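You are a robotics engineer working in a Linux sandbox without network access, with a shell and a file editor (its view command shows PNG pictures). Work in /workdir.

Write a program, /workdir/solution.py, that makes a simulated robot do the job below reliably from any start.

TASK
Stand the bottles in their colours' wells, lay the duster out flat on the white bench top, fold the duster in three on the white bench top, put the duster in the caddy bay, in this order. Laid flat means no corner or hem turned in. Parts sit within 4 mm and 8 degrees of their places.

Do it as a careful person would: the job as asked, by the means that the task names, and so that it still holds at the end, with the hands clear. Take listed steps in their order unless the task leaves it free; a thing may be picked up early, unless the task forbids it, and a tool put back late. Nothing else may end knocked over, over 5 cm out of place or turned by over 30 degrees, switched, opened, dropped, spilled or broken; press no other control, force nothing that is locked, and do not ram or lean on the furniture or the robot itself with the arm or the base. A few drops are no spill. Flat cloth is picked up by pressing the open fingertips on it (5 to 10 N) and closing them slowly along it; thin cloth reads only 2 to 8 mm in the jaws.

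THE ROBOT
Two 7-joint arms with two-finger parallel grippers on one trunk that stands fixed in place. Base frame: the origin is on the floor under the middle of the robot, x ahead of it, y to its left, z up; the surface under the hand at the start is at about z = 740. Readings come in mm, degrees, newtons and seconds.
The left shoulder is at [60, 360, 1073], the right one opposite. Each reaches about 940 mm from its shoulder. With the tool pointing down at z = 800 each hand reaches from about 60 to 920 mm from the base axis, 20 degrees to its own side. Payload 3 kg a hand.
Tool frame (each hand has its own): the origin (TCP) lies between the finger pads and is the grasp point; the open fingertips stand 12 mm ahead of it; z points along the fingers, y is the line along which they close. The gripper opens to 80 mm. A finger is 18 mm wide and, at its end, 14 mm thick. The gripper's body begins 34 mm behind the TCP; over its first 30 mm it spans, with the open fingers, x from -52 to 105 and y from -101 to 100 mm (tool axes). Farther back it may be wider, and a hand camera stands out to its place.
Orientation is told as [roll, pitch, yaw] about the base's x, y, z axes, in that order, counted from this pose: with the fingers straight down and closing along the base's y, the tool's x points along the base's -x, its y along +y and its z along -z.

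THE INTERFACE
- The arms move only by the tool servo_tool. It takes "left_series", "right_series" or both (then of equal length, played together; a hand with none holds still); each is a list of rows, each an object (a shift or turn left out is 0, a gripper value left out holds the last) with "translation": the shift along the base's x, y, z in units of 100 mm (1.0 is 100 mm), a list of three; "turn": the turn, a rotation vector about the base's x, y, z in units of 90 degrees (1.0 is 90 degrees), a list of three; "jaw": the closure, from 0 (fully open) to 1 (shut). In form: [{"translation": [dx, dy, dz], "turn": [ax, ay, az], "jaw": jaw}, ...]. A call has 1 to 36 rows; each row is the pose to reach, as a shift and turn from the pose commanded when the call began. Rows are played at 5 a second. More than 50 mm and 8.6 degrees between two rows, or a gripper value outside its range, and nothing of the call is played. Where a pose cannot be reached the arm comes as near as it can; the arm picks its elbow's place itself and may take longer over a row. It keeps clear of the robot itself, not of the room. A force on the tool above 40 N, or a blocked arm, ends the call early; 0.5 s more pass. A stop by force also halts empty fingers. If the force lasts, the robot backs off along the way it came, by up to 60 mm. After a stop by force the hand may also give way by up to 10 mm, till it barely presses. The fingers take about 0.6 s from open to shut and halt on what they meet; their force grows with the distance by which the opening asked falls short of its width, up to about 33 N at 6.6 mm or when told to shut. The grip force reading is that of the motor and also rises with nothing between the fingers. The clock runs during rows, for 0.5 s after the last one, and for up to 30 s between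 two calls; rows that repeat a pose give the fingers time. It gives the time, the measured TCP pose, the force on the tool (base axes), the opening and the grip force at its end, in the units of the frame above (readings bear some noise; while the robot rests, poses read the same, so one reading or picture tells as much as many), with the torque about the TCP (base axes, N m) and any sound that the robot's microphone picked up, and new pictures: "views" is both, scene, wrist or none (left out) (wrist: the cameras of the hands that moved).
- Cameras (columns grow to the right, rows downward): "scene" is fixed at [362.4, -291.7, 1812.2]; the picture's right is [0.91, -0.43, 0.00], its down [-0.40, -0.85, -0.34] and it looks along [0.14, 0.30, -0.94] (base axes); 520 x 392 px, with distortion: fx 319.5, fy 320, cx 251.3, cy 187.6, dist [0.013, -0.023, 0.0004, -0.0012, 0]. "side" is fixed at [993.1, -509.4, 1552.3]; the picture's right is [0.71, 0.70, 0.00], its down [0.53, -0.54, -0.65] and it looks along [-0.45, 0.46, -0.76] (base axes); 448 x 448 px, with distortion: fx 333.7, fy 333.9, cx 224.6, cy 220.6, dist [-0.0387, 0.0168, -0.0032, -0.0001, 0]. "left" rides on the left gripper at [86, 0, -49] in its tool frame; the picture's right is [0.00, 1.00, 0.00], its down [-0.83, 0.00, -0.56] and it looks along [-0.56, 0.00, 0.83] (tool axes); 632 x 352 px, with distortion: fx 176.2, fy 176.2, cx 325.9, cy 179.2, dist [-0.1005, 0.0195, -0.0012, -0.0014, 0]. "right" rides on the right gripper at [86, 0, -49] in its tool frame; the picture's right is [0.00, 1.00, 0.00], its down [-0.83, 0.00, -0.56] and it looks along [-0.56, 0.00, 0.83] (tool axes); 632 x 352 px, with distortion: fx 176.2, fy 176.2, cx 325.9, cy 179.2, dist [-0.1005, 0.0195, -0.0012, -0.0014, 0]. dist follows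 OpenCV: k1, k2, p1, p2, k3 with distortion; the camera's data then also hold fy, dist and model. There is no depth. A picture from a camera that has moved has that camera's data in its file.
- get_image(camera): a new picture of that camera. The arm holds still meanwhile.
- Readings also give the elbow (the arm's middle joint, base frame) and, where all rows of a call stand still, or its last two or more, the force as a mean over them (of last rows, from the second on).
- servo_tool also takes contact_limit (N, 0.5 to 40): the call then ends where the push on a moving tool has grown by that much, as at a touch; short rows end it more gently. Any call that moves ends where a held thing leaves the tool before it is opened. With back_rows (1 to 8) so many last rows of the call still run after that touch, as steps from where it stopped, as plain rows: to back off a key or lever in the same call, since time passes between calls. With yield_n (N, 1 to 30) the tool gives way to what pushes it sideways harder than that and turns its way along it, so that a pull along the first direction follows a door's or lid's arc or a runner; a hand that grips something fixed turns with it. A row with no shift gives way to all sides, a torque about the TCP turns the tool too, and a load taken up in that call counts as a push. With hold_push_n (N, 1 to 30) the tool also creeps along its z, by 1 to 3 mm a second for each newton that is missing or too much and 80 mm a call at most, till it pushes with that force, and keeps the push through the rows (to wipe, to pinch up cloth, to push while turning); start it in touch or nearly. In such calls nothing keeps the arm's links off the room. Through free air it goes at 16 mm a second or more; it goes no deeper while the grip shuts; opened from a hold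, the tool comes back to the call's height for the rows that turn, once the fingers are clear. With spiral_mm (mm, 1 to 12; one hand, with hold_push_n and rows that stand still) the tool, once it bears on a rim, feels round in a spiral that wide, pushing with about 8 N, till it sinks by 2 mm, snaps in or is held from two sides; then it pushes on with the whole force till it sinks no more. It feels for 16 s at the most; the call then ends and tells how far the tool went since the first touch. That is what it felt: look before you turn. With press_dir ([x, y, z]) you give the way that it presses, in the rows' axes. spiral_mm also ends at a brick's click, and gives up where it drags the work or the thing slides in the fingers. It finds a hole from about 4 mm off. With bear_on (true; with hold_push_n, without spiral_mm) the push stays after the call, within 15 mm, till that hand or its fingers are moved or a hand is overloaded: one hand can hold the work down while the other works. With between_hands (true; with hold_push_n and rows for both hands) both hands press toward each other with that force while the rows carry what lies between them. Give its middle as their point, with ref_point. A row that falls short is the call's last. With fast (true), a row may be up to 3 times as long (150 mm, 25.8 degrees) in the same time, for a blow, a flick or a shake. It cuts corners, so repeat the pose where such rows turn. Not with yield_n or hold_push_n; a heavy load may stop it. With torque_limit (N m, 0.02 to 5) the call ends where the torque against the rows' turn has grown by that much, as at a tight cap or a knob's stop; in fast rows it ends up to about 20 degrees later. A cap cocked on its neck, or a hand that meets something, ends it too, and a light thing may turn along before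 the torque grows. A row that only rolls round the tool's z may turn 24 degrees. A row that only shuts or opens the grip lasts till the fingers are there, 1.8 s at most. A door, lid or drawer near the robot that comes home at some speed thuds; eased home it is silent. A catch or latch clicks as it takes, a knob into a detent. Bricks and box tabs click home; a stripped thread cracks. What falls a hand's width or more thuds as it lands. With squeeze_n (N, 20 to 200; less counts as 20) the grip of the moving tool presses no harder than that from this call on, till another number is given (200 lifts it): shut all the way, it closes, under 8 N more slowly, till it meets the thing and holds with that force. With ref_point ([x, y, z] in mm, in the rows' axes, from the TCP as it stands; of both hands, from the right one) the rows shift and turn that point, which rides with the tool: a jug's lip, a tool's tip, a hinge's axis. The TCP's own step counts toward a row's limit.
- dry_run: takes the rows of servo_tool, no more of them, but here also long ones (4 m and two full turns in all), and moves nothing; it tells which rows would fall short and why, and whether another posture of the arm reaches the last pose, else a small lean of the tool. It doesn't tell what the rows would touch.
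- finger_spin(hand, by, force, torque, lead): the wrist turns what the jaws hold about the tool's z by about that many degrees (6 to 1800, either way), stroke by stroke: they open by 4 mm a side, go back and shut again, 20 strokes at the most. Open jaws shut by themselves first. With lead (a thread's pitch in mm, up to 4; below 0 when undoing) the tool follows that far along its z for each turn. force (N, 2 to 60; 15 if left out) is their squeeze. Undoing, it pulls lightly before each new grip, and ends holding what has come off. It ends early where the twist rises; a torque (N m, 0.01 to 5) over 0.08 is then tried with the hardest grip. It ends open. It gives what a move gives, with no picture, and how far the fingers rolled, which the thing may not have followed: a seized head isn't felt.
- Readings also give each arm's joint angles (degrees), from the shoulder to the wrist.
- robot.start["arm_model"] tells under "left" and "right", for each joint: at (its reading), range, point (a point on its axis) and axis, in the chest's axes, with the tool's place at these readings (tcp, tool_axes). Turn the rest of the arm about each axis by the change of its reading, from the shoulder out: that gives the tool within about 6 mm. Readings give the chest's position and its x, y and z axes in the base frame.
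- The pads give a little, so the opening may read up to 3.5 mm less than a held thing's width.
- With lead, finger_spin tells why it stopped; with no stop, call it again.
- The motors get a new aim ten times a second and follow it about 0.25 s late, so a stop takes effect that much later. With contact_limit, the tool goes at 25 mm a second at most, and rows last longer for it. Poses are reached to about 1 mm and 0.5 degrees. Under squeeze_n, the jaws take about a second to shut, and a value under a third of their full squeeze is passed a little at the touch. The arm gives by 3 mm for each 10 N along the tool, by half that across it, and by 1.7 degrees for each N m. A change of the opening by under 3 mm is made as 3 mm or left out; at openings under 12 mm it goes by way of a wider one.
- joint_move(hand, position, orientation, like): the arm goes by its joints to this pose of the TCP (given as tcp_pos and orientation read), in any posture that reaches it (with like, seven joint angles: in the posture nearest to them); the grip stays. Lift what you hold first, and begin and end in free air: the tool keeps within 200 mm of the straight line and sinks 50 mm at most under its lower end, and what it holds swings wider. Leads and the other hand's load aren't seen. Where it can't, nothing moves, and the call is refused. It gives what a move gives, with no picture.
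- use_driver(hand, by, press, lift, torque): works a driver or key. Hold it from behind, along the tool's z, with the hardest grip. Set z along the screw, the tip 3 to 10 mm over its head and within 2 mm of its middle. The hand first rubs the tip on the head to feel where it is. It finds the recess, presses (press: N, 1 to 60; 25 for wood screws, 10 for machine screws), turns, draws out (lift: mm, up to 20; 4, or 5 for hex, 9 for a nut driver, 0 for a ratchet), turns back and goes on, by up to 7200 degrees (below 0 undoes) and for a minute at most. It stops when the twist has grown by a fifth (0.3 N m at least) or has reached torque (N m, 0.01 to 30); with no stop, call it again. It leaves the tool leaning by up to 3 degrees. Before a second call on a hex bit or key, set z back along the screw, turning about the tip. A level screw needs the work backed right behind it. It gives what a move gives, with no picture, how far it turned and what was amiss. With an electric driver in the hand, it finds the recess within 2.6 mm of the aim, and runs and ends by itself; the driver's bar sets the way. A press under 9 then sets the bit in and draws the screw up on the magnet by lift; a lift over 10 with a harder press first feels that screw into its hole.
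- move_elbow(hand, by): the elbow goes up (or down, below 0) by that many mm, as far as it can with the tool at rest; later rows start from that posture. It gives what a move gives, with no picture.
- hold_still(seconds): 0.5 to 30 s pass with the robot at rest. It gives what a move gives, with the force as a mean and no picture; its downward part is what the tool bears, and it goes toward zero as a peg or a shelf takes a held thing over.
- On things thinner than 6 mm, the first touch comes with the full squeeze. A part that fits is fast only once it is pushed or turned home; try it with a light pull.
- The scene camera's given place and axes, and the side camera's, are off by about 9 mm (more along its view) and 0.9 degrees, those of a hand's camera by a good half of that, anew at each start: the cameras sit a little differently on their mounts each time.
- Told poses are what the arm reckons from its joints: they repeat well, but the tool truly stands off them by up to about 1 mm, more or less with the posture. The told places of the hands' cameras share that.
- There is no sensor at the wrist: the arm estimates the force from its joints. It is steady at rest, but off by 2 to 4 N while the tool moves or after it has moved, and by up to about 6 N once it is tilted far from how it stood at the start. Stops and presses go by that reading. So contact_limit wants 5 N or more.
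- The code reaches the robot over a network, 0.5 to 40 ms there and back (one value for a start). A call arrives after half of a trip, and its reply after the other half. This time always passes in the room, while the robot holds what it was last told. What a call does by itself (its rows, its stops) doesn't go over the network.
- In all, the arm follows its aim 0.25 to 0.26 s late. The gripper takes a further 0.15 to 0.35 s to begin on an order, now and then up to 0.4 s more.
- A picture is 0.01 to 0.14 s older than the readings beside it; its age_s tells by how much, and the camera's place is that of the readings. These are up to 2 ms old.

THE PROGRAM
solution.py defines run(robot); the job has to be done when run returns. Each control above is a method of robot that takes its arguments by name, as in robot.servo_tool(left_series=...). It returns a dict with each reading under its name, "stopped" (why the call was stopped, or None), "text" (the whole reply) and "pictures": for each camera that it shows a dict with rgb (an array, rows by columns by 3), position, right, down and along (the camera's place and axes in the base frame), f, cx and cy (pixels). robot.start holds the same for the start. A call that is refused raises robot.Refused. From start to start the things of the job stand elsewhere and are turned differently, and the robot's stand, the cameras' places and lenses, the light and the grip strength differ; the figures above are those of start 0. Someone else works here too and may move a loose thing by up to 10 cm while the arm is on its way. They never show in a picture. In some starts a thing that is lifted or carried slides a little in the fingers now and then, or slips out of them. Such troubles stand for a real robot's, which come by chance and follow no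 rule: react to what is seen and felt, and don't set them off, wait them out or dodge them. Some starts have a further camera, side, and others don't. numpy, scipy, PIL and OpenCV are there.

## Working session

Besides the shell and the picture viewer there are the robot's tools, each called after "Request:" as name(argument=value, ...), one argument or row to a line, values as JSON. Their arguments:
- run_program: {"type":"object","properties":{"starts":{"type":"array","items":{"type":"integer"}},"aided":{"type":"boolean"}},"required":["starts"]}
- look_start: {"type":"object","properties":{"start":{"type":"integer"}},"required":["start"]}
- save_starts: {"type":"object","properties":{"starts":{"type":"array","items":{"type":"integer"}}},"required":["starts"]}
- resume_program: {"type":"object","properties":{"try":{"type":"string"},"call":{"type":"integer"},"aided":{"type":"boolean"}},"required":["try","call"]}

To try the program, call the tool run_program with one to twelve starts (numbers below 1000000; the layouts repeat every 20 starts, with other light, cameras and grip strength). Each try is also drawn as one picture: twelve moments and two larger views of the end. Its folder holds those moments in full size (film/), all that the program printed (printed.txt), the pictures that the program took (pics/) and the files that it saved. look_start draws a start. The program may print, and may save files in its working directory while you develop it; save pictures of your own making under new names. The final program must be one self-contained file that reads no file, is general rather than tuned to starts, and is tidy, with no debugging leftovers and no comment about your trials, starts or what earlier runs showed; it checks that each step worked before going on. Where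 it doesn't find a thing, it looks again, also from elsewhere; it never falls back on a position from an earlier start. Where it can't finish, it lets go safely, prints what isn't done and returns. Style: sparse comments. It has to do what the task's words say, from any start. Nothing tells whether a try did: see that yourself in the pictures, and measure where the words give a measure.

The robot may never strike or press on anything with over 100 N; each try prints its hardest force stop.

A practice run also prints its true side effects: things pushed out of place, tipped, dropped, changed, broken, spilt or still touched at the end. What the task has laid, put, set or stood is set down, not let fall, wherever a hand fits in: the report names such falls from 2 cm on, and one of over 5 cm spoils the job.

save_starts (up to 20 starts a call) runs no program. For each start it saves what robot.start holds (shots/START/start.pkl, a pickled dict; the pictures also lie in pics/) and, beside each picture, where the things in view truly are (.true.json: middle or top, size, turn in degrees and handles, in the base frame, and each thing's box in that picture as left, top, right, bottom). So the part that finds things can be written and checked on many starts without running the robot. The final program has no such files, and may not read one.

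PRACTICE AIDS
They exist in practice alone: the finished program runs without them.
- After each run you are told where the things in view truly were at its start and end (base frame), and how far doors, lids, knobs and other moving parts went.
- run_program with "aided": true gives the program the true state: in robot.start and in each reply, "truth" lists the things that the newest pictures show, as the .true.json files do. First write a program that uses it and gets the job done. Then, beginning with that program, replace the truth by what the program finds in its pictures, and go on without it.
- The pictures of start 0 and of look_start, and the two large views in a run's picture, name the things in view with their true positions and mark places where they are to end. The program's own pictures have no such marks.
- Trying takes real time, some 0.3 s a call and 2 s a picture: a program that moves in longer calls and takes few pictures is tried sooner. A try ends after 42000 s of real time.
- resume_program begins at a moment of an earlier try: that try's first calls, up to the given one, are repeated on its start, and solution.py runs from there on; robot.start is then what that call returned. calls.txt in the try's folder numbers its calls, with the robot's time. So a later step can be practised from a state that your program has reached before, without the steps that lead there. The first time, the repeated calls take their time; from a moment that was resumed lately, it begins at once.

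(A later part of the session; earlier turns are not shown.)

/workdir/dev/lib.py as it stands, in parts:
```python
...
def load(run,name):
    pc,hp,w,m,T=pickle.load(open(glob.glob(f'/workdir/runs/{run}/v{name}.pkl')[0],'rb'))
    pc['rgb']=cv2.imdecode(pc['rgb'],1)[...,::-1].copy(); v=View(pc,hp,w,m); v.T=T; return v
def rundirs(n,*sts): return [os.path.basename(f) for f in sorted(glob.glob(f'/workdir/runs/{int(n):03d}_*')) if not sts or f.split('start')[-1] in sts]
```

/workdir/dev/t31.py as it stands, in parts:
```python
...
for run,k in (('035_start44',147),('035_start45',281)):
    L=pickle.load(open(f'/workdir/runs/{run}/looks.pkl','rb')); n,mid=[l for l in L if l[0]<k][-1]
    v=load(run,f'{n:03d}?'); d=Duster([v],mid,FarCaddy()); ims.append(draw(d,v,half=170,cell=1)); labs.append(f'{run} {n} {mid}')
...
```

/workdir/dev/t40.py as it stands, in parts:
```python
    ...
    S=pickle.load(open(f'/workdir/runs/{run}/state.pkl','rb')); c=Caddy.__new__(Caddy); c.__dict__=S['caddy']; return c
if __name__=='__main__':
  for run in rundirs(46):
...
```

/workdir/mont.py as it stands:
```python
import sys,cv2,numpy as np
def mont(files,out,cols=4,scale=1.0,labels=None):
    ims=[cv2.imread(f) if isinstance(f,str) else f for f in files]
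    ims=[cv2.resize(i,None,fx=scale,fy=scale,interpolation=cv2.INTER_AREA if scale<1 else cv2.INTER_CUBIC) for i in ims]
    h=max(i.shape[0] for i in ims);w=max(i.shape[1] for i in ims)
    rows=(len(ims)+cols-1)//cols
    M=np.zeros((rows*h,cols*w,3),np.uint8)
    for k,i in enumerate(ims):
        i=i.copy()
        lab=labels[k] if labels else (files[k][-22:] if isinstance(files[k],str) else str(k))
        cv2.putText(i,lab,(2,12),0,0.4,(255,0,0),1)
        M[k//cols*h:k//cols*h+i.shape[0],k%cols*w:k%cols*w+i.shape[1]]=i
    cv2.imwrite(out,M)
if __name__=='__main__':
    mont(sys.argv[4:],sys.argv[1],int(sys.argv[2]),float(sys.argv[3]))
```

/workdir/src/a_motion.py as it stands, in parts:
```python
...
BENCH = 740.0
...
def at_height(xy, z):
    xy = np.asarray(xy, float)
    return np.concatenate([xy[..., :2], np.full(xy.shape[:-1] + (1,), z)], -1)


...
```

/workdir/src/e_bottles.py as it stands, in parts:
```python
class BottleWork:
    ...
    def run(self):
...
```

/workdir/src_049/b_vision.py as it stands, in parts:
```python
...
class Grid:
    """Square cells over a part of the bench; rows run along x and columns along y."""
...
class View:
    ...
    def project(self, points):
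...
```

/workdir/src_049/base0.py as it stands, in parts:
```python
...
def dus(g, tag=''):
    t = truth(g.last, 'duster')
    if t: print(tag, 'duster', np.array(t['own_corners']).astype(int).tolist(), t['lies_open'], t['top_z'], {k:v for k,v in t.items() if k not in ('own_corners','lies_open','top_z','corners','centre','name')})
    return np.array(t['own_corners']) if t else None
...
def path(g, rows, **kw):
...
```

Request:
run_program(
  starts=[112,113,114,115,116,117,118,119,125,122,131,128],
  aided=true,
)

```text
start 112: the program ran to its end; ended at 588 s after 232 calls; force stops 0; side effects: none; picture: runs/050_start112/film.png
truly, at the start (base frame, mm): glass cleaner bottle middle [539.0, 233.0, 818.0], turned 73.0 degrees; bath cleaner bottle middle [606.0, 44.0, 818.0], turned 46.0 degrees; wood polish bottle middle [375.0, 305.0, 818.0], turned 122.0 degrees; air freshener bottle middle [736.0, 241.0, 818.0], turned -145.0 degrees; duster middle [506.0, -7.0, 756.0], its own corners [[508.0, 12.0, 742.0], [612.0, -66.0, 745.0], [427.0, -116.0, 742.0], [422.0, 40.0, 751.0]], 44% lying open; white bench top top [695.0, -150.0, 740.0], turned -90.0 degrees; caddy bay top [525.0, -413.0, 744.0], turned -90.0 degrees; caddy middle [525.0, -450.0, 767.0], turned -90.0 degrees; caddy leaflet middle [911.0, -226.0, 873.0], turned -88.0 degrees
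truly, at the end (base frame, mm): glass cleaner bottle middle [640.0, -524.0, 822.0], turned 73.0 degrees; bath cleaner bottle middle [563.0, -522.0, 822.0], turned 47.0 degrees; wood polish bottle middle [487.0, -523.0, 822.0], turned 121.0 degrees; air freshener bottle middle [409.0, -523.0, 822.0], turned -145.0 degrees; duster middle [529.0, -410.0, 752.0], its own corners [[656.0, -381.0, 768.0], [661.0, -435.0, 763.0], [404.0, -432.0, 760.0], [411.0, -376.0, 782.0]], 34% lying open; white bench top top [695.0, -150.0, 740.0], turned -90.0 degrees; caddy bay top [525.0, -413.0, 744.0], turned -90.0 degrees; caddy middle [525.0, -450.0, 767.0], turned -90.0 degrees
SLIP@15 !shift@15 seated 93 [492.   0.]; L95 210x183 o=0.45/0.44 c3 k199 b1 z52; FLIP <-75> !carry@101 L109 208x179 o=0.45/0.44 c4 k188 b0 z48; FLIP <-79> !carry@116 L124 215x176 o=0.46/0.45 c4 k143 b0 z42; FLIP DRAG L138 256x212 o=0.61/0.6 c3 k194 b0 z43; FLIP <-81> L152 272x218 o=0.85/0.81 c4 k261 b0 z27; SAME <-0> L165 274x245 o=0.99/0.98 c4 k0 b1 z15; SMOOTH L183 276x249 o=0.99/0.99 c4 k0 b0 z11; FOLD <5> L196 282x173 o=0.69/0.68 c4 k258 b0 z19; flap 67 FOLD <6> L207 288x89 o=0.36/0.35 c4 k430 b1 z26; flap 69 STOW L211 287x89 o=0.36/0.35 c4 k433 b1 z26; BAY [-5.  9.] [-4. 10.] 267x94 a8 0.33; BAY [5. 1.] [5. 3.] 269x91 a178 0.34; real 989

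start 113: the program ran to its end; ended at 764 s after 316 calls; force stops 0; side effects: none; picture: runs/050_start113/film.png
truly, at the start (base frame, mm): glass cleaner bottle middle [394.0, 397.0, 818.0], turned 15.0 degrees; bath cleaner bottle middle [486.0, 406.0, 818.0], turned 85.0 degrees; wood polish bottle middle [738.0, 207.0, 818.0], turned -18.0 degrees; air freshener bottle middle [596.0, 270.0, 818.0], turned -74.0 degrees; duster middle [362.0, 47.0, 755.0], its own corners [[392.0, 46.0, 743.0], [452.0, -39.0, 744.0], [336.0, -47.0, 742.0], [262.0, 98.0, 751.0]], 44% lying open; white bench top top [595.0, -100.0, 740.0], turned -90.0 degrees; caddy bay top [425.0, -363.0, 744.0], turned -90.0 degrees; caddy leaflet middle [738.0, -208.0, 873.0], turned -82.0 degrees; caddy middle [425.0, -400.0, 767.0], turned -90.0 degrees
truly, at the end (base frame, mm): glass cleaner bottle middle [541.0, -473.0, 822.0], turned 13.0 degrees; bath cleaner bottle middle [463.0, -473.0, 822.0], turned 84.0 degrees; wood polish bottle middle [387.0, -473.0, 822.0], turned -18.0 degrees; air freshener bottle middle [309.0, -474.0, 822.0], turned -73.0 degrees; duster middle [427.0, -364.0, 751.0], its own corners [[564.0, -393.0, 756.0], [554.0, -345.0, 774.0], [300.0, -345.0, 764.0], [303.0, -377.0, 752.0]], 36% lying open; white bench top top [595.0, -100.0, 740.0], turned -90.0 degrees; caddy bay top [425.0, -362.0, 744.0], turned -90.0 degrees; caddy middle [425.0, -400.0, 767.0], turned -90.0 degrees
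seated 111 [404.   8.]; L113 217x181 o=0.46/0.44 c3 k206 b0 z49; FLIP DRAG L123 248x202 o=0.58/0.56 c3 k225 b0 z47; FLIP <-93> L139 268x239 o=0.89/0.89 c4 k149 b0 z28; SAME <-86> L154 272x234 o=0.90/0.9 c4 k91 b1 z23; SAME <87> L169 274x244 o=0.98/0.97 c4 k0 b1 z17; SMOOTH L186 274x249 o=1.01/1.0 c4 k0 b0 z13; FOLD <5> L200 281x160 o=0.65/0.64 c4 k262 b0 z31; flap 14 !advance@200 L201 280x160 o=0.65/0.64 c4 k261 b0 z31; SAME <6> L216 282x205 o=0.80/0.8 c4 k472 b1 z26; FLIP FLIP FLIP <1> L234 271x226 o=0.90/0.88 c4 k243 b0 z21; SAME <2> L247 271x244 o=0.98/0.97 c4 k0 b0 z16; SMOOTH L264 272x248 o=1.00/0.99 c4 k0 b0 z14; FOLD <-1> L278 277x160 o=0.65/0.65 c4 k261 b0 z26; flap 73 FOLD <-1> L290 285x95 o=0.38/0.38 c4 k528 b0 z25; flap 56 STOW L294 285x95 o=0.38/0.38 c4 k525 b0 z25; BAY [-8. -5.] [-9. -8.] 271x92 a0 0.37; BAY [4. 1.] [ 1. -2.] 269x90 a0 0.36; real 1269

start 114: the program ran to its end; ended at 961 s after 405 calls; force stops 1, the hardest at 40 N; side effects: none; picture: runs/050_start114/film.png
truly, at the start (base frame, mm): glass cleaner bottle middle [567.0, 467.0, 818.0], turned 15.0 degrees; bath cleaner bottle middle [678.0, 294.0, 818.0], turned 91.0 degrees; wood polish bottle middle [825.0, 348.0, 818.0], turned 26.0 degrees; air freshener bottle middle [443.0, 402.0, 818.0], turned 13.0 degrees; duster middle [450.0, 167.0, 757.0], its own corners [[473.0, 179.0, 743.0], [548.0, 95.0, 742.0], [421.0, 68.0, 745.0], [361.0, 220.0, 748.0]], 41% lying open; white bench top top [695.0, 0.0, 740.0], turned -90.0 degrees; caddy bay top [525.0, -263.0, 744.0], turned -90.0 degrees; caddy middle [525.0, -300.0, 767.0], turned -90.0 degrees; caddy leaflet middle [899.0, 48.0, 873.0], turned -104.0 degrees
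truly, at the end (base frame, mm): glass cleaner bottle middle [641.0, -374.0, 822.0], turned 14.0 degrees; bath cleaner bottle middle [562.0, -374.0, 822.0], turned 92.0 degrees; wood polish bottle middle [487.0, -373.0, 822.0], turned 25.0 degrees; air freshener bottle middle [409.0, -373.0, 822.0], turned 13.0 degrees; duster middle [524.0, -265.0, 753.0], its own corners [[645.0, -289.0, 756.0], [417.0, -285.0, 763.0], [412.0, -217.0, 760.0], [650.0, -228.0, 766.0]], 35% lying open; white bench top top [695.0, 0.0, 740.0], turned -90.0 degrees; caddy bay top [525.0, -263.0, 744.0], turned -90.0 degrees; caddy middle [525.0, -300.0, 767.0], turned -90.0 degrees
SLIP@100 !shift@100 seated 127 [492. 100.]; L129 210x176 o=0.43/0.41 c3 k241 b0 z54; FLIP DRAG L142 246x228 o=0.60/0.59 c3 k172 b0 z51; FLIP <-1> L155 250x231 o=0.82/0.81 c4 k237 b0 z20; SAME <8> L168 265x250 o=0.99/0.98 c4 k0 b0 z14; SMOOTH L186 270x251 o=1.01/1.0 c4 k0 b0 z9; FOLD <-2> L199 268x182 o=0.64/0.63 c4 k221 b0 z28; !advance@199 L200 268x182 o=0.64/0.63 c4 k222 b0 z28; SAME <-4> L213 257x247 o=0.90/0.88 c4 k242 b0 z17; FLIP <-1> L226 251x245 o=0.90/0.89 c4 k214 b0 z26; SAME <1> L239 266x251 o=0.99/0.99 c4 k33 b0 z14; SMOOTH L255 268x253 o=1.01/1.0 c4 k0 b0 z11; FOLD <1> L268 259x175 o=0.65/0.65 c4 k242 b1 z27; flap 15 !advance@268 L269 260x175 o=0.65/0.65 c4 k242 b1 z27; SAME <2> L284 258x241 o=0.89/0.88 c4 k244 b0 z15; FLIP <-1> L297 256x238 o=0.87/0.86 c4 k236 b0 z26; SAME <-2> L310 261x251 o=0.96/0.95 c4 k0 b0 z24; SMOOTH L326 275x248 o=0.96/0.95 c4 k0 b0 z15; SMOOTH L341 270x251 o=1.00/0.99 c4 k0 b0 z15; FOLD <-2> L354 258x181 o=0.67/0.67 c4 k246 b0 z19; flap 73 FOLD <-3> L365 267x86 o=0.32/0.3 c4 k250 b0 z32; flap 71 STOW L369 267x87 o=0.32/0.3 c4 k250 b0 z32; BAY [ -8. -11.] [-12. -12.] 236x98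 a168 0.33; BAY [ 0. -2.] [-4. -4.] 244x99 a174 0.34; BAY [ 2. -2.] [-2. -4.] 246x99 a178 0.34; BAY [4. 0.] [-1. -1.] 247x98 a0 0.35; real 1541

start 115: the program ran to its end; ended at 872 s after 357 calls; force stops 0; side effects: none; picture: runs/050_start115/film.png
truly, at the start (base frame, mm): glass cleaner bottle middle [630.0, 417.0, 818.0], turned -8.0 degrees; bath cleaner bottle middle [709.0, 202.0, 818.0], turned 172.0 degrees; wood polish bottle middle [492.0, 295.0, 818.0], turned -65.0 degrees; air freshener bottle middle [401.0, 354.0, 818.0], turned -165.0 degrees; duster middle [420.0, 162.0, 755.0], its own corners [[451.0, 169.0, 742.0], [526.0, 97.0, 742.0], [404.0, 49.0, 743.0], [309.0, 189.0, 748.0]], 46% lying open; white bench top top [645.0, -50.0, 740.0], turned -90.0 degrees; caddy bay top [475.0, -313.0, 744.0], turned -90.0 degrees; caddy middle [475.0, -350.0, 767.0], turned -90.0 degrees; caddy leaflet middle [837.0, -136.0, 873.0], turned -100.0 degrees
truly, at the end (base frame, mm): glass cleaner bottle middle [590.0, -423.0, 822.0], turned -9.0 degrees; bath cleaner bottle middle [514.0, -424.0, 822.0], turned 171.0 degrees; wood polish bottle middle [437.0, -423.0, 822.0], turned -63.0 degrees; air freshener bottle middle [359.0, -425.0, 822.0], turned -170.0 degrees; duster middle [475.0, -311.0, 753.0], its own corners [[593.0, -340.0, 749.0], [356.0, -338.0, 753.0], [362.0, -278.0, 773.0], [596.0, -286.0, 778.0]], 34% lying open; white bench top top [645.0, -50.0, 740.0], turned -90.0 degrees; caddy bay top [475.0, -313.0, 744.0], turned -90.0 degrees; caddy middle [475.0, -350.0, 767.0], turned -90.0 degrees
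seated 112 [480.  48.]; L114 211x191 o=0.48/0.46 c3 k230 b0 z51; FLIP <-67> L131 272x224 o=0.89/0.88 c4 k254 b0 z29; SAME <-1> L146 274x245 o=0.99/0.97 c4 k0 b0 z17; SMOOTH L163 275x248 o=1.00/1.0 c4 k0 b0 z10; FOLD <1> SLIP@171 !carry@171 L176 271x247 o=0.99/0.98 c4 k0 b0 z13; FOLD <3> L188 278x160 o=0.65/0.65 c4 k213 b1 z29; flap 8 !advance@188 L189 279x160 o=0.65/0.65 c4 k204 b1 z29; SAME <4> L202 279x235 o=0.93/0.91 c4 k60 b1 z26; FLIP <-88> L217 269x249 o=0.99/0.97 c4 k0 b0 z22; SMOOTH L234 272x253 o=1.02/1.0 c4 k0 b0 z15; FOLD <2> L248 258x178 o=0.67/0.65 c4 k236 b0 z24; flap 29 !advance@248 L249 258x177 o=0.67/0.65 c4 k241 b0 z24; SAME <5> L262 257x238 o=0.88/0.88 c4 k244 b0 z16; FLIP <1> L275 252x241 o=0.88/0.86 c4 k222 b0 z22; SAME <-1> L288 266x248 o=0.98/0.97 c4 k0 b0 z17; SMOOTH L306 274x250 o=0.99/0.98 c4 k0 b0 z10; FOLD <-5> L319 258x175 o=0.66/0.65 c4 k239 b0 z15; flap 81 FOLD <-4> L330 266x91 o=0.34/0.33 c4 k356 b0 z29; flap 72 STOW L334 266x91 o=0.33/0.33 c4 k360 b0 z29; BAY [-4. -2.] [-6. -0.] 248x94 a176 0.33; BAY [2. 1.] [-1.  2.] 249x94 a180 0.34; real 1474

start 116: the program ran to its end; ended at 515 s after 213 calls; force stops 0; side effects: none; picture: runs/050_start116/film.png
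truly, at the start (base frame, mm): glass cleaner bottle middle [380.0, 334.0, 818.0], turned -148.0 degrees; bath cleaner bottle middle [619.0, 225.0, 818.0], turned 110.0 degrees; wood polish bottle middle [470.0, 312.0, 818.0], turned -44.0 degrees; air freshener bottle middle [874.0, 231.0, 818.0], turned 177.0 degrees; duster middle [454.0, 60.0, 755.0], its own corners [[477.0, 62.0, 742.0], [545.0, -25.0, 742.0], [403.0, -46.0, 755.0], [353.0, 121.0, 748.0]], 45% lying open; white bench top top [695.0, -100.0, 740.0], turned -90.0 degrees; caddy bay top [525.0, -363.0, 744.0], turned -90.0 degrees; caddy middle [525.0, -400.0, 767.0], turned -90.0 degrees; caddy leaflet middle [899.0, -192.0, 873.0], turned -75.0 degrees
truly, at the end (base frame, mm): glass cleaner bottle middle [640.0, -474.0, 822.0], turned -147.0 degrees; bath cleaner bottle middle [564.0, -473.0, 822.0], turned 112.0 degrees; wood polish bottle middle [486.0, -473.0, 822.0], turned -45.0 degrees; air freshener bottle middle [408.0, -474.0, 822.0], turned 178.0 degrees; duster middle [525.0, -365.0, 752.0], its own corners [[658.0, -346.0, 765.0], [652.0, -388.0, 763.0], [397.0, -383.0, 757.0], [402.0, -335.0, 770.0]], 34% lying open; white bench top top [695.0, -100.0, 740.0], turned -90.0 degrees; caddy bay top [525.0, -363.0, 744.0], turned -90.0 degrees; caddy middle [525.0, -400.0, 767.0], turned -90.0 degrees
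!pick@13 seated 117 [492.   4.]; L119 206x201 o=0.47/0.45 c3 k227 b1 z48; FLIP <-79> L134 269x224 o=0.89/0.9 c4 k199 b0 z29; SAME <-0> L147 272x245 o=0.98/0.98 c4 k0 b1 z15; SMOOTH L163 274x249 o=1.00/1.0 c4 k0 b0 z10; FOLD <4> L176 277x162 o=0.65/0.65 c4 k266 b0 z35; flap 73 FOLD <3> L188 285x91 o=0.37/0.37 c4 k454 b0 z26; flap 57 STOW L192 284x91 o=0.37/0.37 c4 k521 b0 z26; BAY [-1. -4.] [-5. -6.] 267x92 a1 0.35; BAY [ 2. -0.] [-0. -2.] 267x93 a1 0.34; real 886

start 117: the program ran to its end; ended at 495 s after 211 calls; force stops 0; side effects: none; picture: runs/050_start117/film.png
truly, at the start (base frame, mm): glass cleaner bottle middle [484.0, 456.0, 818.0], turned -68.0 degrees; bath cleaner bottle middle [737.0, 263.0, 818.0], turned 115.0 degrees; wood polish bottle middle [624.0, 288.0, 818.0], turned 175.0 degrees; air freshener bottle middle [715.0, 360.0, 818.0], turned -178.0 degrees; duster middle [522.0, 130.0, 756.0], its own corners [[556.0, 141.0, 742.0], [620.0, 51.0, 742.0], [473.0, 20.0, 763.0], [423.0, 191.0, 742.0]], 45% lying open; white bench top top [695.0, -50.0, 740.0], turned -90.0 degrees; caddy bay top [525.0, -313.0, 744.0], turned -90.0 degrees; caddy leaflet middle [849.0, -166.0, 873.0], turned -97.0 degrees; caddy middle [525.0, -350.0, 767.0], turned -90.0 degrees
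truly, at the end (base frame, mm): glass cleaner bottle middle [641.0, -423.0, 822.0], turned -67.0 degrees; bath cleaner bottle middle [563.0, -423.0, 822.0], turned 115.0 degrees; wood polish bottle middle [487.0, -424.0, 822.0], turned 175.0 degrees; air freshener bottle middle [408.0, -424.0, 822.0], turned -178.0 degrees; duster middle [522.0, -312.0, 753.0], its own corners [[393.0, -330.0, 754.0], [405.0, -267.0, 777.0], [655.0, -287.0, 751.0], [639.0, -323.0, 764.0]], 33% lying open; white bench top top [695.0, -50.0, 740.0], turned -90.0 degrees; caddy bay top [525.0, -312.0, 744.0], turned -90.0 degrees; caddy middle [525.0, -350.0, 767.0], turned -90.0 degrees
seated 110 [496.  52.]; L112 212x196 o=0.47/0.45 c3 k243 b1 z49; FLIP DRAG L128 248x221 o=0.64/0.63 c3 k113 b0 z41; FLIP <77> L143 268x250 o=1.00/0.99 c4 k0 b0 z20; SMOOTH L160 269x251 o=1.00/0.98 c4 k0 b0 z16; FOLD <-1> L174 281x169 o=0.68/0.67 c4 k267 b0 z21; flap 69 FOLD <1> L185 292x88 o=0.37/0.37 c4 k433 b1 z31; flap 69 STOW L189 291x88 o=0.37/0.37 c4 k441 b1 z31; BAY [ 1. -5.] [-4. -5.] 268x89 a174 0.33; BAY [1. 1.] [-4.  0.] 267x92 a179 0.33; real 820

start 118: the program ran to its end; ended at 488 s after 199 calls; force stops 0; side effects: none; picture: runs/050_start118/film.png
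truly, at the start (base frame, mm): glass cleaner bottle middle [457.0, 200.0, 818.0], turned -142.0 degrees; bath cleaner bottle middle [670.0, 401.0, 818.0], turned -149.0 degrees; wood polish bottle middle [527.0, 292.0, 818.0], turned 136.0 degrees; air freshener bottle middle [653.0, 237.0, 818.0], turned 63.0 degrees; duster middle [353.0, 86.0, 753.0], its own corners [[397.0, 83.0, 743.0], [440.0, -5.0, 742.0], [279.0, -34.0, 742.0], [263.0, 164.0, 742.0]], 52% lying open; white bench top top [595.0, -100.0, 740.0], turned -90.0 degrees; caddy bay top [425.0, -363.0, 744.0], turned -90.0 degrees; caddy leaflet middle [747.0, -106.0, 873.0], turned -104.0 degrees; caddy middle [425.0, -400.0, 767.0], turned -90.0 degrees
truly, at the end (base frame, mm): glass cleaner bottle middle [542.0, -474.0, 822.0], turned -139.0 degrees; bath cleaner bottle middle [464.0, -473.0, 822.0], turned -153.0 degrees; wood polish bottle middle [387.0, -473.0, 822.0], turned 135.0 degrees; air freshener bottle middle [309.0, -473.0, 822.0], turned 63.0 degrees; duster middle [427.0, -362.0, 751.0], its own corners [[558.0, -327.0, 769.0], [564.0, -386.0, 755.0], [303.0, -389.0, 758.0], [295.0, -329.0, 763.0]], 34% lying open; white bench top top [595.0, -100.0, 740.0], turned -90.0 degrees; caddy bay top [425.0, -363.0, 744.0], turned -90.0 degrees; caddy middle [425.0, -400.0, 767.0], turned -90.0 degrees
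seated 99 [428.   8.]; L101 222x211 o=0.53/0.52 c4 k216 b0 z47; FLIP <-79> L118 276x226 o=0.90/0.88 c4 k257 b1 z28; SAME <-2> L131 274x247 o=1.00/0.98 c4 k0 b0 z18; SMOOTH L148 275x250 o=0.99/0.98 c4 k0 b0 z12; FOLD <5> L161 280x167 o=0.68/0.66 c4 k261 b0 z20; flap 68 FOLD <5> L173 284x88 o=0.36/0.34 c4 k510 b0 z28; flap 68 STOW L177 284x87 o=0.36/0.34 c4 k502 b0 z28; BAY [-5.  2.] [-7.  3.] 272x88 a3 0.35; BAY [4. 0.] [1. 2.] 271x88 a0 0.34; real 887

start 119: the program ran to its end; ended at 944 s after 394 calls; force stops 0; side effects: none; picture: runs/050_start119/film.png
truly, at the start (base frame, mm): glass cleaner bottle middle [584.0, 275.0, 818.0], turned -162.0 degrees; bath cleaner bottle middle [512.0, 158.0, 818.0], turned -90.0 degrees; wood polish bottle middle [609.0, 151.0, 818.0], turned -92.0 degrees; air freshener bottle middle [386.0, 244.0, 818.0], turned -123.0 degrees; duster middle [388.0, 73.0, 756.0], its own corners [[420.0, 82.0, 742.0], [492.0, 2.0, 742.0], [363.0, -29.0, 750.0], [285.0, 121.0, 745.0]], 45% lying open; white bench top top [645.0, -100.0, 740.0], turned -90.0 degrees; caddy bay top [475.0, -363.0, 744.0], turned -90.0 degrees; caddy leaflet middle [794.0, -153.0, 873.0], turned -78.0 degrees; caddy middle [475.0, -400.0, 767.0], turned -90.0 degrees
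truly, at the end (base frame, mm): glass cleaner bottle middle [591.0, -474.0, 822.0], turned -161.0 degrees; bath cleaner bottle middle [513.0, -474.0, 822.0], turned -90.0 degrees; wood polish bottle middle [436.0, -472.0, 822.0], turned -90.0 degrees; air freshener bottle middle [358.0, -474.0, 822.0], turned -123.0 degrees; duster middle [472.0, -366.0, 751.0], its own corners [[608.0, -347.0, 768.0], [599.0, -395.0, 754.0], [343.0, -395.0, 752.0], [353.0, -353.0, 762.0]], 35% lying open; white bench top top [645.0, -100.0, 740.0], turned -90.0 degrees; caddy bay top [475.0, -363.0, 744.0], turned -90.0 degrees; caddy middle [475.0, -400.0, 767.0], turned -90.0 degrees
SLIP@15 !shift@15 SLIP@44 !shift@44 seated 119 [444.  32.]; L121 222x183 o=0.47/0.45 c3 k184 b0 z50; FLIP <-73> L137 270x225 o=0.89/0.86 c4 k256 b0 z28; SAME <-3> L150 273x247 o=0.99/0.98 c4 k0 b0 z18; SMOOTH L168 275x248 o=0.99/0.97 c4 k0 b0 z14; SAME <3> L183 270x248 o=0.99/0.98 c4 k49 b0 z13; SMOOTH L201 271x251 o=0.97/0.96 c4 k30 b0 z13; FLIP <2> L214 273x247 o=0.99/0.98 c4 k4 b1 z14; SMOOTH L231 273x250 o=1.01/1.0 c4 k7 b1 z11; FLIP <-2> L244 283x204 o=0.77/0.76 c4 k506 b0 z23; FLIP <-85> SLIP@252 !carry@252 L261 280x154 o=0.58/0.57 c4 k525 b0 z28; FLIP FLIP DRAG L272 281x154 o=0.57/0.57 c4 k513 b0 z29; FLIP FLIP FLIP <23> L286 275x188 o=0.71/0.7 c4 k499 b3 z28; FLIP FLIP SAME <-7> L301 277x228 o=0.87/0.87 c4 k103 b1 z23; FLIP <4> L314 270x247 o=0.98/0.97 c4 k0 b1 z16; SMOOTH L331 277x246 o=0.99/0.99 c4 k0 b0 z17; FOLD <3> !carry@339 L344 272x243 o=0.97/0.97 c4 k0 b0 z17; FOLD <3> L356 275x161 o=0.65/0.64 c4 k260 b0 z24; flap 73 FOLD <3> L367 282x92 o=0.37/0.37 c4 k527 b0 z28; flap 59 STOW L371 282x91 o=0.37/0.37 c4 k526 b0 z28; BAY [-4. 10.] [-8.  5.] 265x92 a5 0.35; BAY [1. 1.] [-3. -3.] 271x92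 a1 0.35; real 1537

start 125: the program ran to its end; ended at 602 s after 255 calls; force stops 0; side effects: none; picture: runs/050_start125/film.png
truly, at the start (base frame, mm): glass cleaner bottle middle [846.0, 174.0, 818.0], turned 12.0 degrees; bath cleaner bottle middle [736.0, 193.0, 818.0], turned -5.0 degrees; wood polish bottle middle [820.0, 306.0, 818.0], turned 50.0 degrees; air freshener bottle middle [554.0, 375.0, 818.0], turned 136.0 degrees; duster middle [498.0, 157.0, 755.0], its own corners [[524.0, 152.0, 742.0], [591.0, 76.0, 742.0], [441.0, 40.0, 742.0], [390.0, 212.0, 748.0]], 46% lying open; white bench top top [745.0, -50.0, 740.0], turned -90.0 degrees; caddy bay top [575.0, -313.0, 744.0], turned -90.0 degrees; caddy middle [575.0, -350.0, 767.0], turned -90.0 degrees
truly, at the end (base frame, mm): glass cleaner bottle middle [692.0, -424.0, 822.0], turned 12.0 degrees; bath cleaner bottle middle [614.0, -424.0, 822.0], turned -9.0 degrees; wood polish bottle middle [537.0, -424.0, 822.0], turned 45.0 degrees; air freshener bottle middle [459.0, -425.0, 822.0], turned 135.0 degrees; duster middle [573.0, -314.0, 754.0], its own corners [[444.0, -328.0, 753.0], [455.0, -274.0, 773.0], [704.0, -281.0, 748.0], [689.0, -317.0, 767.0]], 32% lying open; white bench top top [745.0, -50.0, 740.0], turned -90.0 degrees; caddy bay top [575.0, -313.0, 744.0], turned -90.0 degrees; caddy middle [575.0, -350.0, 767.0], turned -90.0 degrees
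seated 113 [548.  52.]; L115 208x202 o=0.48/0.46 c3 k258 b0 z50; FLIP DRAG L130 268x220 o=0.71/0.69 c3 k299 b0 z38; FLIP <77> L144 280x224 o=0.90/0.86 c4 k267 b0 z28; SAME <1> L158 278x244 o=0.95/0.92 c4 k98 b0 z26; SMOOTH L174 281x234 o=0.86/0.85 c4 k134 b0 z28; SAME <-1> L188 273x246 o=0.97/0.96 c4 k0 b0 z17; SMOOTH L205 275x249 o=1.01/1.0 c4 k0 b0 z10; FOLD <3> L218 281x168 o=0.68/0.66 c4 k264 b0 z25; flap 70 FOLD <5> L229 290x91 o=0.38/0.37 c4 k531 b0 z32; flap 61 STOW L233 289x91 o=0.38/0.37 c4 k531 b0 z32; BAY [ 2. -5.] [-3. -6.] 264x86 a176 0.31; BAY [ 3. -1.] [-2. -1.] 266x86 a178 0.32; real 1027

start 122: the program ran to its end; ended at 626 s after 259 calls; force stops 0; side effects: none; picture: runs/050_start122/film.png
truly, at the start (base frame, mm): glass cleaner bottle middle [462.0, 288.0, 818.0], turned -7.0 degrees; bath cleaner bottle middle [542.0, 171.0, 818.0], turned -104.0 degrees; wood polish bottle middle [417.0, 384.0, 818.0], turned 104.0 degrees; air freshener bottle middle [557.0, 301.0, 818.0], turned -166.0 degrees; duster middle [400.0, 155.0, 755.0], its own corners [[434.0, 161.0, 742.0], [492.0, 68.0, 742.0], [352.0, 41.0, 750.0], [299.0, 214.0, 749.0]], 48% lying open; white bench top top [595.0, -50.0, 740.0], turned -90.0 degrees; caddy bay top [425.0, -313.0, 744.0], turned -90.0 degrees; caddy leaflet middle [729.0, 11.0, 873.0], turned -87.0 degrees; caddy middle [425.0, -350.0, 767.0], turned -90.0 degrees
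truly, at the end (base frame, mm): glass cleaner bottle middle [542.0, -423.0, 822.0], turned -9.0 degrees; bath cleaner bottle middle [464.0, -422.0, 822.0], turned 123.0 degrees; wood polish bottle middle [387.0, -423.0, 822.0], turned 105.0 degrees; air freshener bottle middle [309.0, -424.0, 822.0], turned -168.0 degrees; duster middle [426.0, -314.0, 752.0], its own corners [[556.0, -274.0, 769.0], [558.0, -331.0, 762.0], [299.0, -333.0, 755.0], [300.0, -281.0, 770.0]], 35% lying open; white bench top top [595.0, -50.0, 740.0], turned -90.0 degrees; caddy bay top [425.0, -312.0, 744.0], turned -90.0 degrees; caddy middle [425.0, -350.0, 767.0], turned -90.0 degrees
SLIP@27 !shift@27 SLIP@59 !shift@59 seated 163 [408.  48.]; L165 208x206 o=0.50/0.48 c3 k209 b0 z50; FLIP <-78> L181 278x226 o=0.91/0.9 c4 k264 b0 z27; SAME <-1> L194 275x246 o=1.00/0.97 c4 k47 b0 z18; SMOOTH L210 278x250 o=1.00/0.97 c4 k0 b0 z12; FOLD <3> L223 283x174 o=0.71/0.7 c4 k252 b0 z17; flap 61 FOLD <2> L234 287x93 o=0.37/0.36 c4 k298 b2 z28; flap 79 STOW L238 287x93 o=0.37/0.36 c4 k292 b2 z28; BAY [-10.   1.] [-12.  -1.] 266x92 a177 0.35; BAY [1. 0.] [ 0. -2.] 265x93 a179 0.35; real 963

start 131: the program ran to its end; ended at 772 s after 309 calls; force stops 0; side effects: none; picture: runs/050_start131/film.png
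truly, at the start (base frame, mm): glass cleaner bottle middle [327.0, 363.0, 818.0], turned -76.0 degrees; bath cleaner bottle middle [502.0, 230.0, 818.0], turned 71.0 degrees; wood polish bottle middle [530.0, 332.0, 818.0], turned -161.0 degrees; air freshener bottle middle [447.0, 352.0, 818.0], turned -42.0 degrees; duster middle [334.0, 175.0, 754.0], its own corners [[361.0, 176.0, 742.0], [434.0, 99.0, 742.0], [267.0, 57.0, 742.0], [236.0, 226.0, 749.0]], 48% lying open; white bench top top [595.0, 0.0, 740.0], turned -90.0 degrees; caddy bay top [425.0, -263.0, 744.0], turned -90.0 degrees; caddy leaflet middle [757.0, -30.0, 873.0], turned -102.0 degrees; caddy middle [425.0, -300.0, 767.0], turned -90.0 degrees
truly, at the end (base frame, mm): glass cleaner bottle middle [541.0, -373.0, 822.0], turned -74.0 degrees; bath cleaner bottle middle [463.0, -373.0, 822.0], turned 71.0 degrees; wood polish bottle middle [386.0, -373.0, 822.0], turned -161.0 degrees; air freshener bottle middle [310.0, -375.0, 822.0], turned -45.0 degrees; duster middle [426.0, -264.0, 755.0], its own corners [[558.0, -298.0, 763.0], [553.0, -245.0, 760.0], [302.0, -239.0, 781.0], [308.0, -284.0, 764.0]], 33% lying open; white bench top top [595.0, 0.0, 740.0], turned -90.0 degrees; caddy bay top [425.0, -263.0, 744.0], turned -90.0 degrees; caddy middle [425.0, -300.0, 767.0], turned -90.0 degrees
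seated 101 [444.  96.]; L103 219x201 o=0.50/0.48 c3 k266 b1 z47; FLIP <-76> L118 273x227 o=0.90/0.89 c4 k263 b1 z20; SAME <-1> L132 273x246 o=0.99/0.97 c4 k0 b1 z19; SMOOTH L150 277x249 o=0.99/0.98 c4 k0 b0 z13; SAME <3> L165 270x249 o=1.00/0.98 c4 k0 b0 z11; SMOOTH L183 271x249 o=1.00/0.99 c4 k0 b0 z11; FOLD <0> L197 283x163 o=0.64/0.64 c5 k190 b2 z31; flap 11 !advance@197 L198 283x164 o=0.64/0.64 c5 k198 b1 z31; SAME <-2> L212 286x227 o=0.91/0.89 c4 k259 b0 z26; FLIP <-0> L226 280x229 o=0.86/0.84 c4 k251 b0 z26; SAME <-4> L240 271x247 o=0.98/0.97 c4 k0 b0 z22; SMOOTH L258 273x250 o=1.01/1.0 c4 k0 b0 z17; FOLD <-5> L273 279x166 o=0.68/0.66 c4 k265 b0 z28; flap 69 FOLD <-6> L284 285x89 o=0.37/0.36 c4 k538 b0 z26; flap 66 STOW L288 285x89 o=0.37/0.36 c4 k532 b0 z26; BAY [-10. -12.] [-11. -12.] 268x89 a173 0.32; BAY [1. 1.] [1. 0.] 265x89 a1 0.33; real 1326

start 128: the program ran to its end; ended at 556 s after 228 calls; force stops 0; side effects: none; picture: runs/050_start128/film.png
truly, at the start (base frame, mm): glass cleaner bottle middle [546.0, 294.0, 818.0], turned -12.0 degrees; bath cleaner bottle middle [801.0, 349.0, 818.0], turned -156.0 degrees; wood polish bottle middle [567.0, 383.0, 818.0], turned 20.0 degrees; air freshener bottle middle [677.0, 252.0, 818.0], turned 51.0 degrees; duster middle [573.0, 108.0, 755.0], its own corners [[589.0, 142.0, 742.0], [671.0, 48.0, 742.0], [567.0, -18.0, 742.0], [459.0, 121.0, 748.0]], 44% lying open; white bench top top [795.0, -100.0, 740.0], turned -90.0 degrees; caddy bay top [625.0, -363.0, 744.0], turned -90.0 degrees; caddy middle [625.0, -400.0, 767.0], turned -90.0 degrees
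truly, at the end (base frame, mm): glass cleaner bottle middle [741.0, -474.0, 822.0], turned -12.0 degrees; bath cleaner bottle middle [663.0, -474.0, 822.0], turned -155.0 degrees; wood polish bottle middle [587.0, -472.0, 822.0], turned 21.0 degrees; air freshener bottle middle [509.0, -474.0, 822.0], turned 51.0 degrees; duster middle [623.0, -364.0, 753.0], its own corners [[491.0, -378.0, 756.0], [499.0, -318.0, 770.0], [762.0, -328.0, 757.0], [728.0, -375.0, 766.0]], 36% lying open; white bench top top [795.0, -100.0, 740.0], turned -90.0 degrees; caddy bay top [625.0, -363.0, 744.0], turned -90.0 degrees; caddy middle [625.0, -400.0, 767.0], turned -90.0 degrees
seated 114 [592.   4.]; L116 198x198 o=0.45/0.44 c3 k271 b0 z48; FLIP DRAG L130 251x213 o=0.64/0.62 c4 k241 b0 z47; FLIP <87> L144 275x225 o=0.90/0.91 c4 k256 b0 z21; SAME <-0> L158 272x243 o=0.98/0.97 c4 k0 b0 z19; SMOOTH L176 274x250 o=1.01/1.0 c4 k0 b0 z10; FOLD <1> L190 278x176 o=0.70/0.69 c4 k263 b0 z28; flap 64 FOLD <3> L201 290x89 o=0.36/0.36 c4 k448 b0 z33; flap 72 STOW L205 289x89 o=0.36/0.36 c4 k453 b0 z33; BAY [-3. -3.] [-7. -4.] 272x90 a177 0.36; BAY [3. 0.] [-1. -1.] 272x90 a179 0.36; real 904
```

```bash
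cd /workdir/dev; cat mont.py; cat > t51.py <<'E'
from lib import *
from t40 import caddy_of
def rect(run,n,h='r',half=170,cell=0.8):
    v=load(run,f'{n:03d}{h}'); t=v.T['duster']; c=np.array(t['centre'][:2])
    g=Grid(c-half,c+half,cell); uv=v.project(at_height(g.xy,BENCH+6)).astype(np.float32)
    im=cv2.remap(v.picture['rgb'][...,::-1].copy(),uv[...,0],uv[...,1],cv2.INTER_CUBIC)
    for k in t['own_corners']:
        p=((np.array(k[:2])-g.low)/cell).astype(int); cv2.circle(im,(int(p[1]),int(p[0])),3,(255,0,0),1)
    im=im[::-1,::-1].copy(); cv2.putText(im,f'{run[-3:]} {n}',(4,14),0,0.5,(0,0,0),1); return im
if __name__=='__main__':
    L=[rect(rundirs(a.split(':')[0],a.split(':')[1])[0],int(a.split(':')[2])) for a in sys.argv[1:]]
    while len(L)%4: L.append(L[0]*0)
    cv2.imwrite('/tmp/o.png',np.vstack([np.hstack(L[i:i+4]) for i in range(0,len(L),4)]))
E
python t51.py 50:113:200 50:114:199 50:114:268 50:115:188 50:115:248 50:131:197 49:108:238 50:116:176
```

```text
cat: mont.py: No such file or directory
```

View /tmp/o.png

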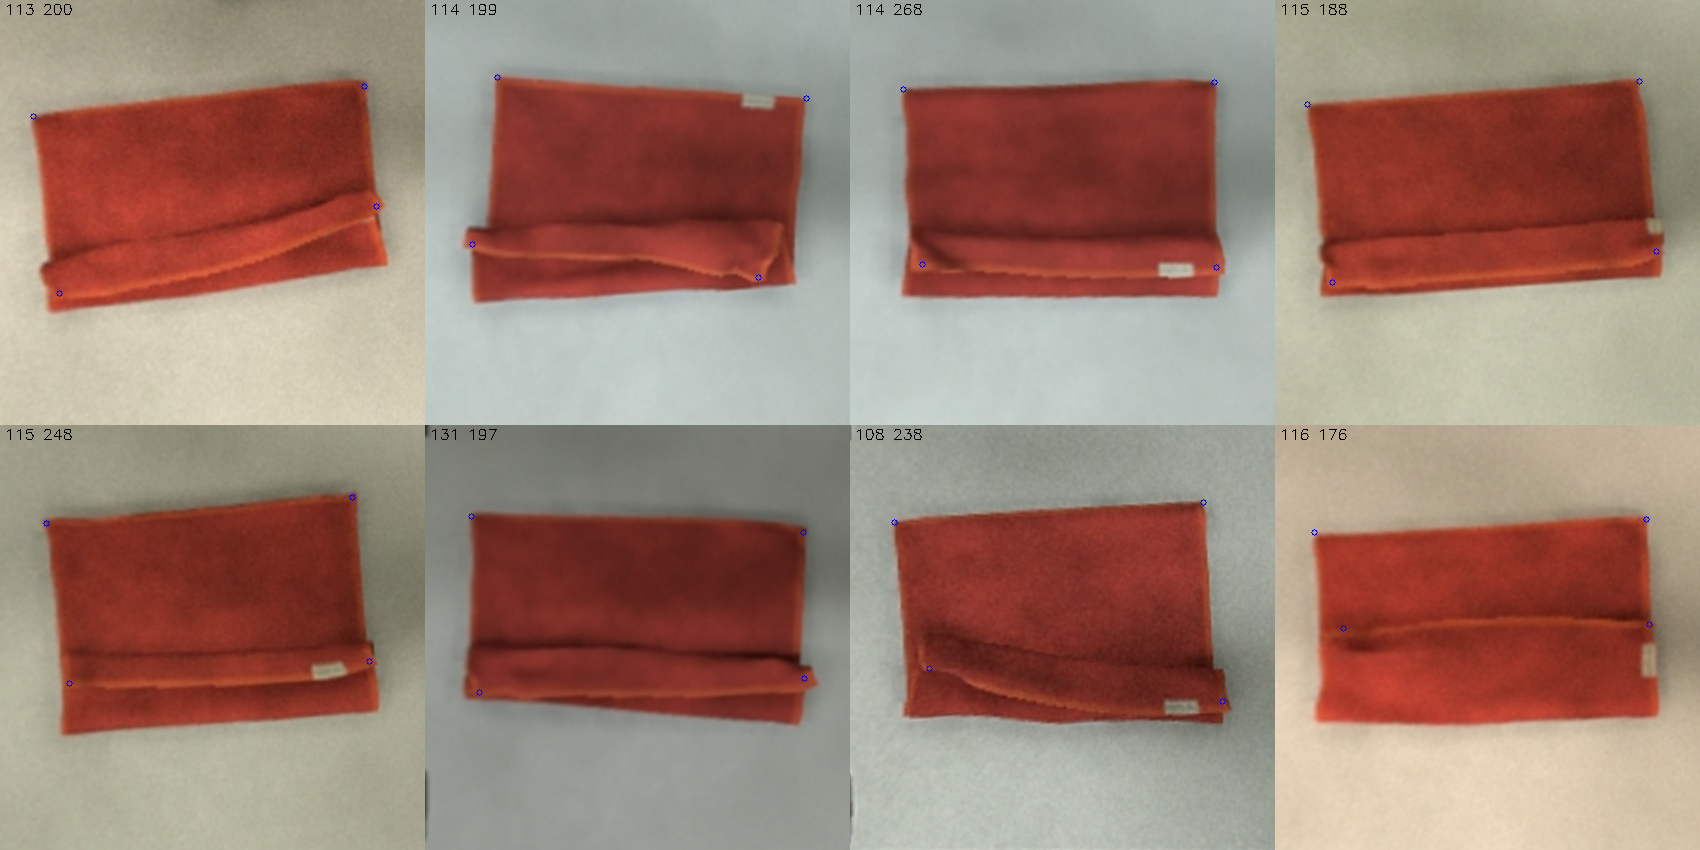

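```bash
cd /workdir; grep -h 'FOLD = ' src_0*/f_duster.py; for n in 036 037 038 039 040 041 042 043 044 045 049 050; do echo -n "$n: "; cat runs/${n}_*/printed.txt 2>/dev/null| grep -o 'x1[5-9][0-9] o=[^;]*; flap [0-9]*' | sed 's/.*flap //' | tr '\n' ' '; echo; done; cat src/run_x.py src/exp.py; ./lg.sh 050_start113 188 200
```

```text
    FOLD = ((24, 0, 60, 0), (66, 0.5, 73, 20), (108, 1, 56, 35), (151, 1, 61, 35), (151, 1, 90, 0))
    FOLD = ((22, 46, 0, 0, 10), (60, 59, 0.5, 20, 14), (103, 48, 1, 42, 4), (143, 52, 1, 42, 4), (143, 78, 1, 0, 4))
    FOLD = ((22, 46, 0, 0, 10), (60, 59, 0.5, 20, 14), (103, 48, 1, 42, 4), (143, 52, 1, 42, 4), (143, 78, 1, 0, 4))
036: 35 
037: 
038: 
039: 87 
040: 89 
041: 77 
042: 25 
043: 16 23 
044: 62 59 58 76 71 75 58 74 80 34 70 53 60 63 76 
045: 68 74 72 65 70 69 130 75 67 60 65 75 
049: 76 64 77 71 73 67 73 75 68 11 77 68 68 75 
050: 67 14 73 15 73 8 29 81 73 69 68 73 61 70 64 11 69 
def xfold(arms, bench, d, stage, par):
    duster, sense = d.duster, 1 - 2 * stage
    a, b = (duster.corners[(duster.outline[duster.corners] @ (sense, side * sense)).argmin()] for side in (-1, 1))
    along = unit(duster.outline[b] - duster.outline[a]); inward = across(along)
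    ends = sorted(((a, 1), (b, -1)), key=lambda e: -duster.outline[e[0]][1])
    skew = par.get('skew', 0); s, m = par.get('at', (15, 19))
    places, ways = {}, {}
    def shot():
        arms.stay(HANDS, views='wrist'); [bench.view(h) for h in HANDS]
    def plan(tips):
        for hand, (index, way), tip in zip(HANDS, ends, tips):
            xy = tip + s * way * along + m * inward; yaw = wrist_yaw(hand, heading(way * along))
            places[hand] = pose(xy, BENCH + 14, yaw - way * skew)
            ways[hand] = np.array([pose(xy + run * inward + slack * way * along, BENCH + z, yaw - way * sk, pitch, -way * lean)
                                   for run, z, lean, sk, pitch, slack in [(list(r) + [0, 0, 0])[:6] for r in par['fold'][stage]]])
    tips = [duster.corner(i, w)[0] for i, w in ends]; plan(tips)
    views = bench.look({hand: [place + 140 * UP, place + 70 * UP] for hand, place in places.items()}, opening=par.get('open', 30))
    for k, view in enumerate(views):
        close = Duster([view], tips[k], bench.caddy)
        gaps = np.linalg.norm(close.outline[close.corners] - tips[k], axis=1)
        if gaps.min() < 10: tips[k] = close.corner(close.corners[gaps.argmin()])[0]
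    plan(tips)
    d.pinch(places); print([arms.width(h) for h in HANDS], end=' ')
    n = par.get('n', 3)
    d.carry({hand: way[:n] for hand, way in ways.items()}, step=9); print([arms.width(h) for h in HANDS], end=' '); shot()
    arms.stay(HANDS, opening=par.get('rel', 50), views='wrist'); [bench.view(h) for h in HANDS]
    arms.move({hand: way[n:] for hand, way in ways.items()}, step=par.get('step', 8))
    d.near = d.near + inward * d.depth / 6
    d.look(); d.duster.flap((sense, 0))
def xwipe(arms, bench, d, stage, par):
    duster, sense = d.duster, 1 - 2 * stage
    a, b = (duster.corners[(duster.outline[duster.corners] @ (sense, side * sense)).argmin()] for side in (-1, 1))
    along = unit(duster.outline[b] - duster.outline[a]); inward = across(along)
    ends = sorted(((a, 1), (b, -1)), key=lambda e: -duster.outline[e[0]][1])
    flap = duster.flap((sense, 0))
    ways = {hand: np.array([pose(duster.outline[index] + par.get('side', 30) * way * along + (flap + run) * inward, BENCH + z, wrist_yaw(hand, heading(way * along)), 0, -way * lean)
                   for run, z, lean in par['wipe']]) for hand, (index, way) in zip(HANDS, ends)}
    arms.move({h: w[0] + 100 * UP for h, w in ways.items()}, opening=par.get('wopen', 0), views='wrist'); [bench.view(h) for h in HANDS]
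    arms.move({h: w[:2] for h, w in ways.items()}, step=(25, 6), views='wrist'); [bench.view(h) for h in HANDS]
    arms.move({h: w[2:3] for h, w in ways.items()}, step=par.get('wstep', 6), views='wrist'); [bench.view(h) for h in HANDS]
    arms.move({h: w[3:] for h, w in ways.items()}, step=par.get('wstep', 6))
    d.look(); d.duster.flap((sense, 0))
def run(robot):
    import json
    P = json.load(open('/workdir/dev/par.json')); par = P['list'][P['k'] % len(P['list'])]; P['k'] += 1; json.dump(P, open('/workdir/dev/par.json', 'w'))
    print(par.get('name'), end=' ')
    arms, bench, d = resume(robot, P['run'])
    d.near = d.spot(); duster = d.look()
    crosswise = abs(duster.long_axis[1]) > 0.7
    d.span, d.depth = (DUSTER_LENGTH, DUSTER_WIDTH)[::1 if crosswise else -1]
    try:
        for stage in range(len(par['fold'])): 
            xfold(arms, bench, d, stage, par)
            if 'wipe' in par: xwipe(arms, bench, d, stage, par)
    except Retry: pass
def resume(robot, run):
    S = pickle.load(open(f'/workdir/runs/{run}/state.pkl', 'rb'))
    arms = Arms(Spy(robot)); bench = Bench(arms)
    bench.mounts, bench.edge, bench.leaflet = S['mounts'], S['edge'], S['leaflet']
    bench.caddy = Caddy.__new__(Caddy); bench.caddy.__dict__ = S['caddy']
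    bench.bottles = {c: Bottle(c, at_height(bench.caddy.well(c), CADDY_FLOOR + CAP_HEIGHT)) for c in HUES}
    bench.cloth = np.linalg.norm(WORKSPACE.xy - (bench.edge + 195, 30), axis=-1) < 100
    return arms, bench, DusterWork(arms, bench)
def dus(arms, tag='', cam='scene'):
    r = arms.robot.get_image(camera=cam)
    for t in r['truth']:
        if t['name'] == 'duster':
            print(tag, np.array(t['own_corners']).astype(int).tolist(), t['lies_open'], t['top_z']); return np.array(t['own_corners'])
#190 t=439.3 l15 [305.1 102.1 824.5][-82 0 0] F[0 0 2] w=30.1 q3=42 r15 [327.9 -143.5 824.3][92 0 0] F[0 0 0] w=29.7 q3=50 
#191 t=441.4 l6 [308.2 93.9 761.4][-82 0 0] F[2 1 2] w=30.1 q3=14 r6 [328.3 -138.4 762.5][92 0 0] F[0 -1 0] w=29.7 q3=16 
#192 t=443.1 l6 [308.3 93.8 755.7][-82 0 0] F[2 0 4] w=30.1 q3=12 r6 [329 -138.5 755.4][92 0 0] F[0 1 6] w=29.7 q3=12 
#193 t=444.8 l6 [308.6 94 754.7][-82 0 0] F[0 1 9] w=30.1 q3=12 r6 [329 -138.4 755.4][92 0 0] F[0 0 9] w=29.7 q3=12 
#194 t=446.8 l1 [308.8 93.9 754.8][-82 0 0] F[2 -1 9] w=8.0 q3=12 r1 [328.9 -137.5 755.4][92 0 0] F[-1 0 5] w=3.8 q3=13 
#195 t=447.7 l2 [308.7 94.5 765 ][-82 0 0] F[1 1 0] w=4.2 q3=16 r2 [328.4 -138.4 765.2][92 0 0] F[0 0 0] w=3.8 q3=17 
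#196 t=451.4 l16 [410.4 98.7 802.1][-82 0 -42] F[0 0 2] w=2.1 q3=43 r16 [431.1 -125.1 801.9][92 0 42] F[0 4 1] w=3.5 q3=42 
#197 t=453.0 l1 [410.8 99.1 801.8][-82 0 -42] F[1 0 3] w=50.0 q3=43 r1 [430.6 -125.7 801.9][92 0 42] F[-1 3 1] w=50.0 q3=42 
#198 t=455.9 l12 [451.6 102.7 832 ][-82 0 0] F[1 0 1] w=50.0 q3=34 r12 [470.8 -121.3 832.1][92 0 0] F[0 -1 -1] w=50.0 q3=39 
#199 t=459.6 l16 [429.5 460.5 1080.7][0 0 0] F[2 -2 1] w=50.0 q3=22 
#200 t=462.0 r9 [462.7 46.9 964.3][90 20 0] F[1 0 -2] w=80.1 q3=48 
```

```bash
cd /workdir/dev; cat > t52.py <<'E'
from lib import *
from t51 import rect
L=[]
for run in rundirs(sys.argv[1]):
    n=sorted(int(os.path.basename(f)[1:4]) for f in glob.glob(f'/workdir/runs/{run}/v*r.pkl'))[-2]
    looks=pickle.load(open(f'/workdir/runs/{run}/looks.pkl','rb'))
    L.append(np.hstack([rect(run,looks[-1][0],cell=1.0)[:,100:240],rect(run,n,cell=1.0)[:,95:245]]))
    cv2.putText(L[-1],run[-3:],(4,14),0,0.5,(0,0,0),1)
while len(L)%6: L.append(L[0]*0)
cv2.imwrite('/tmp/o.png',np.vstack([np.hstack(L[i:i+6]) for i in range(0,len(L),6)]))
E
python t52.py 50
```

```text
(no output)
```

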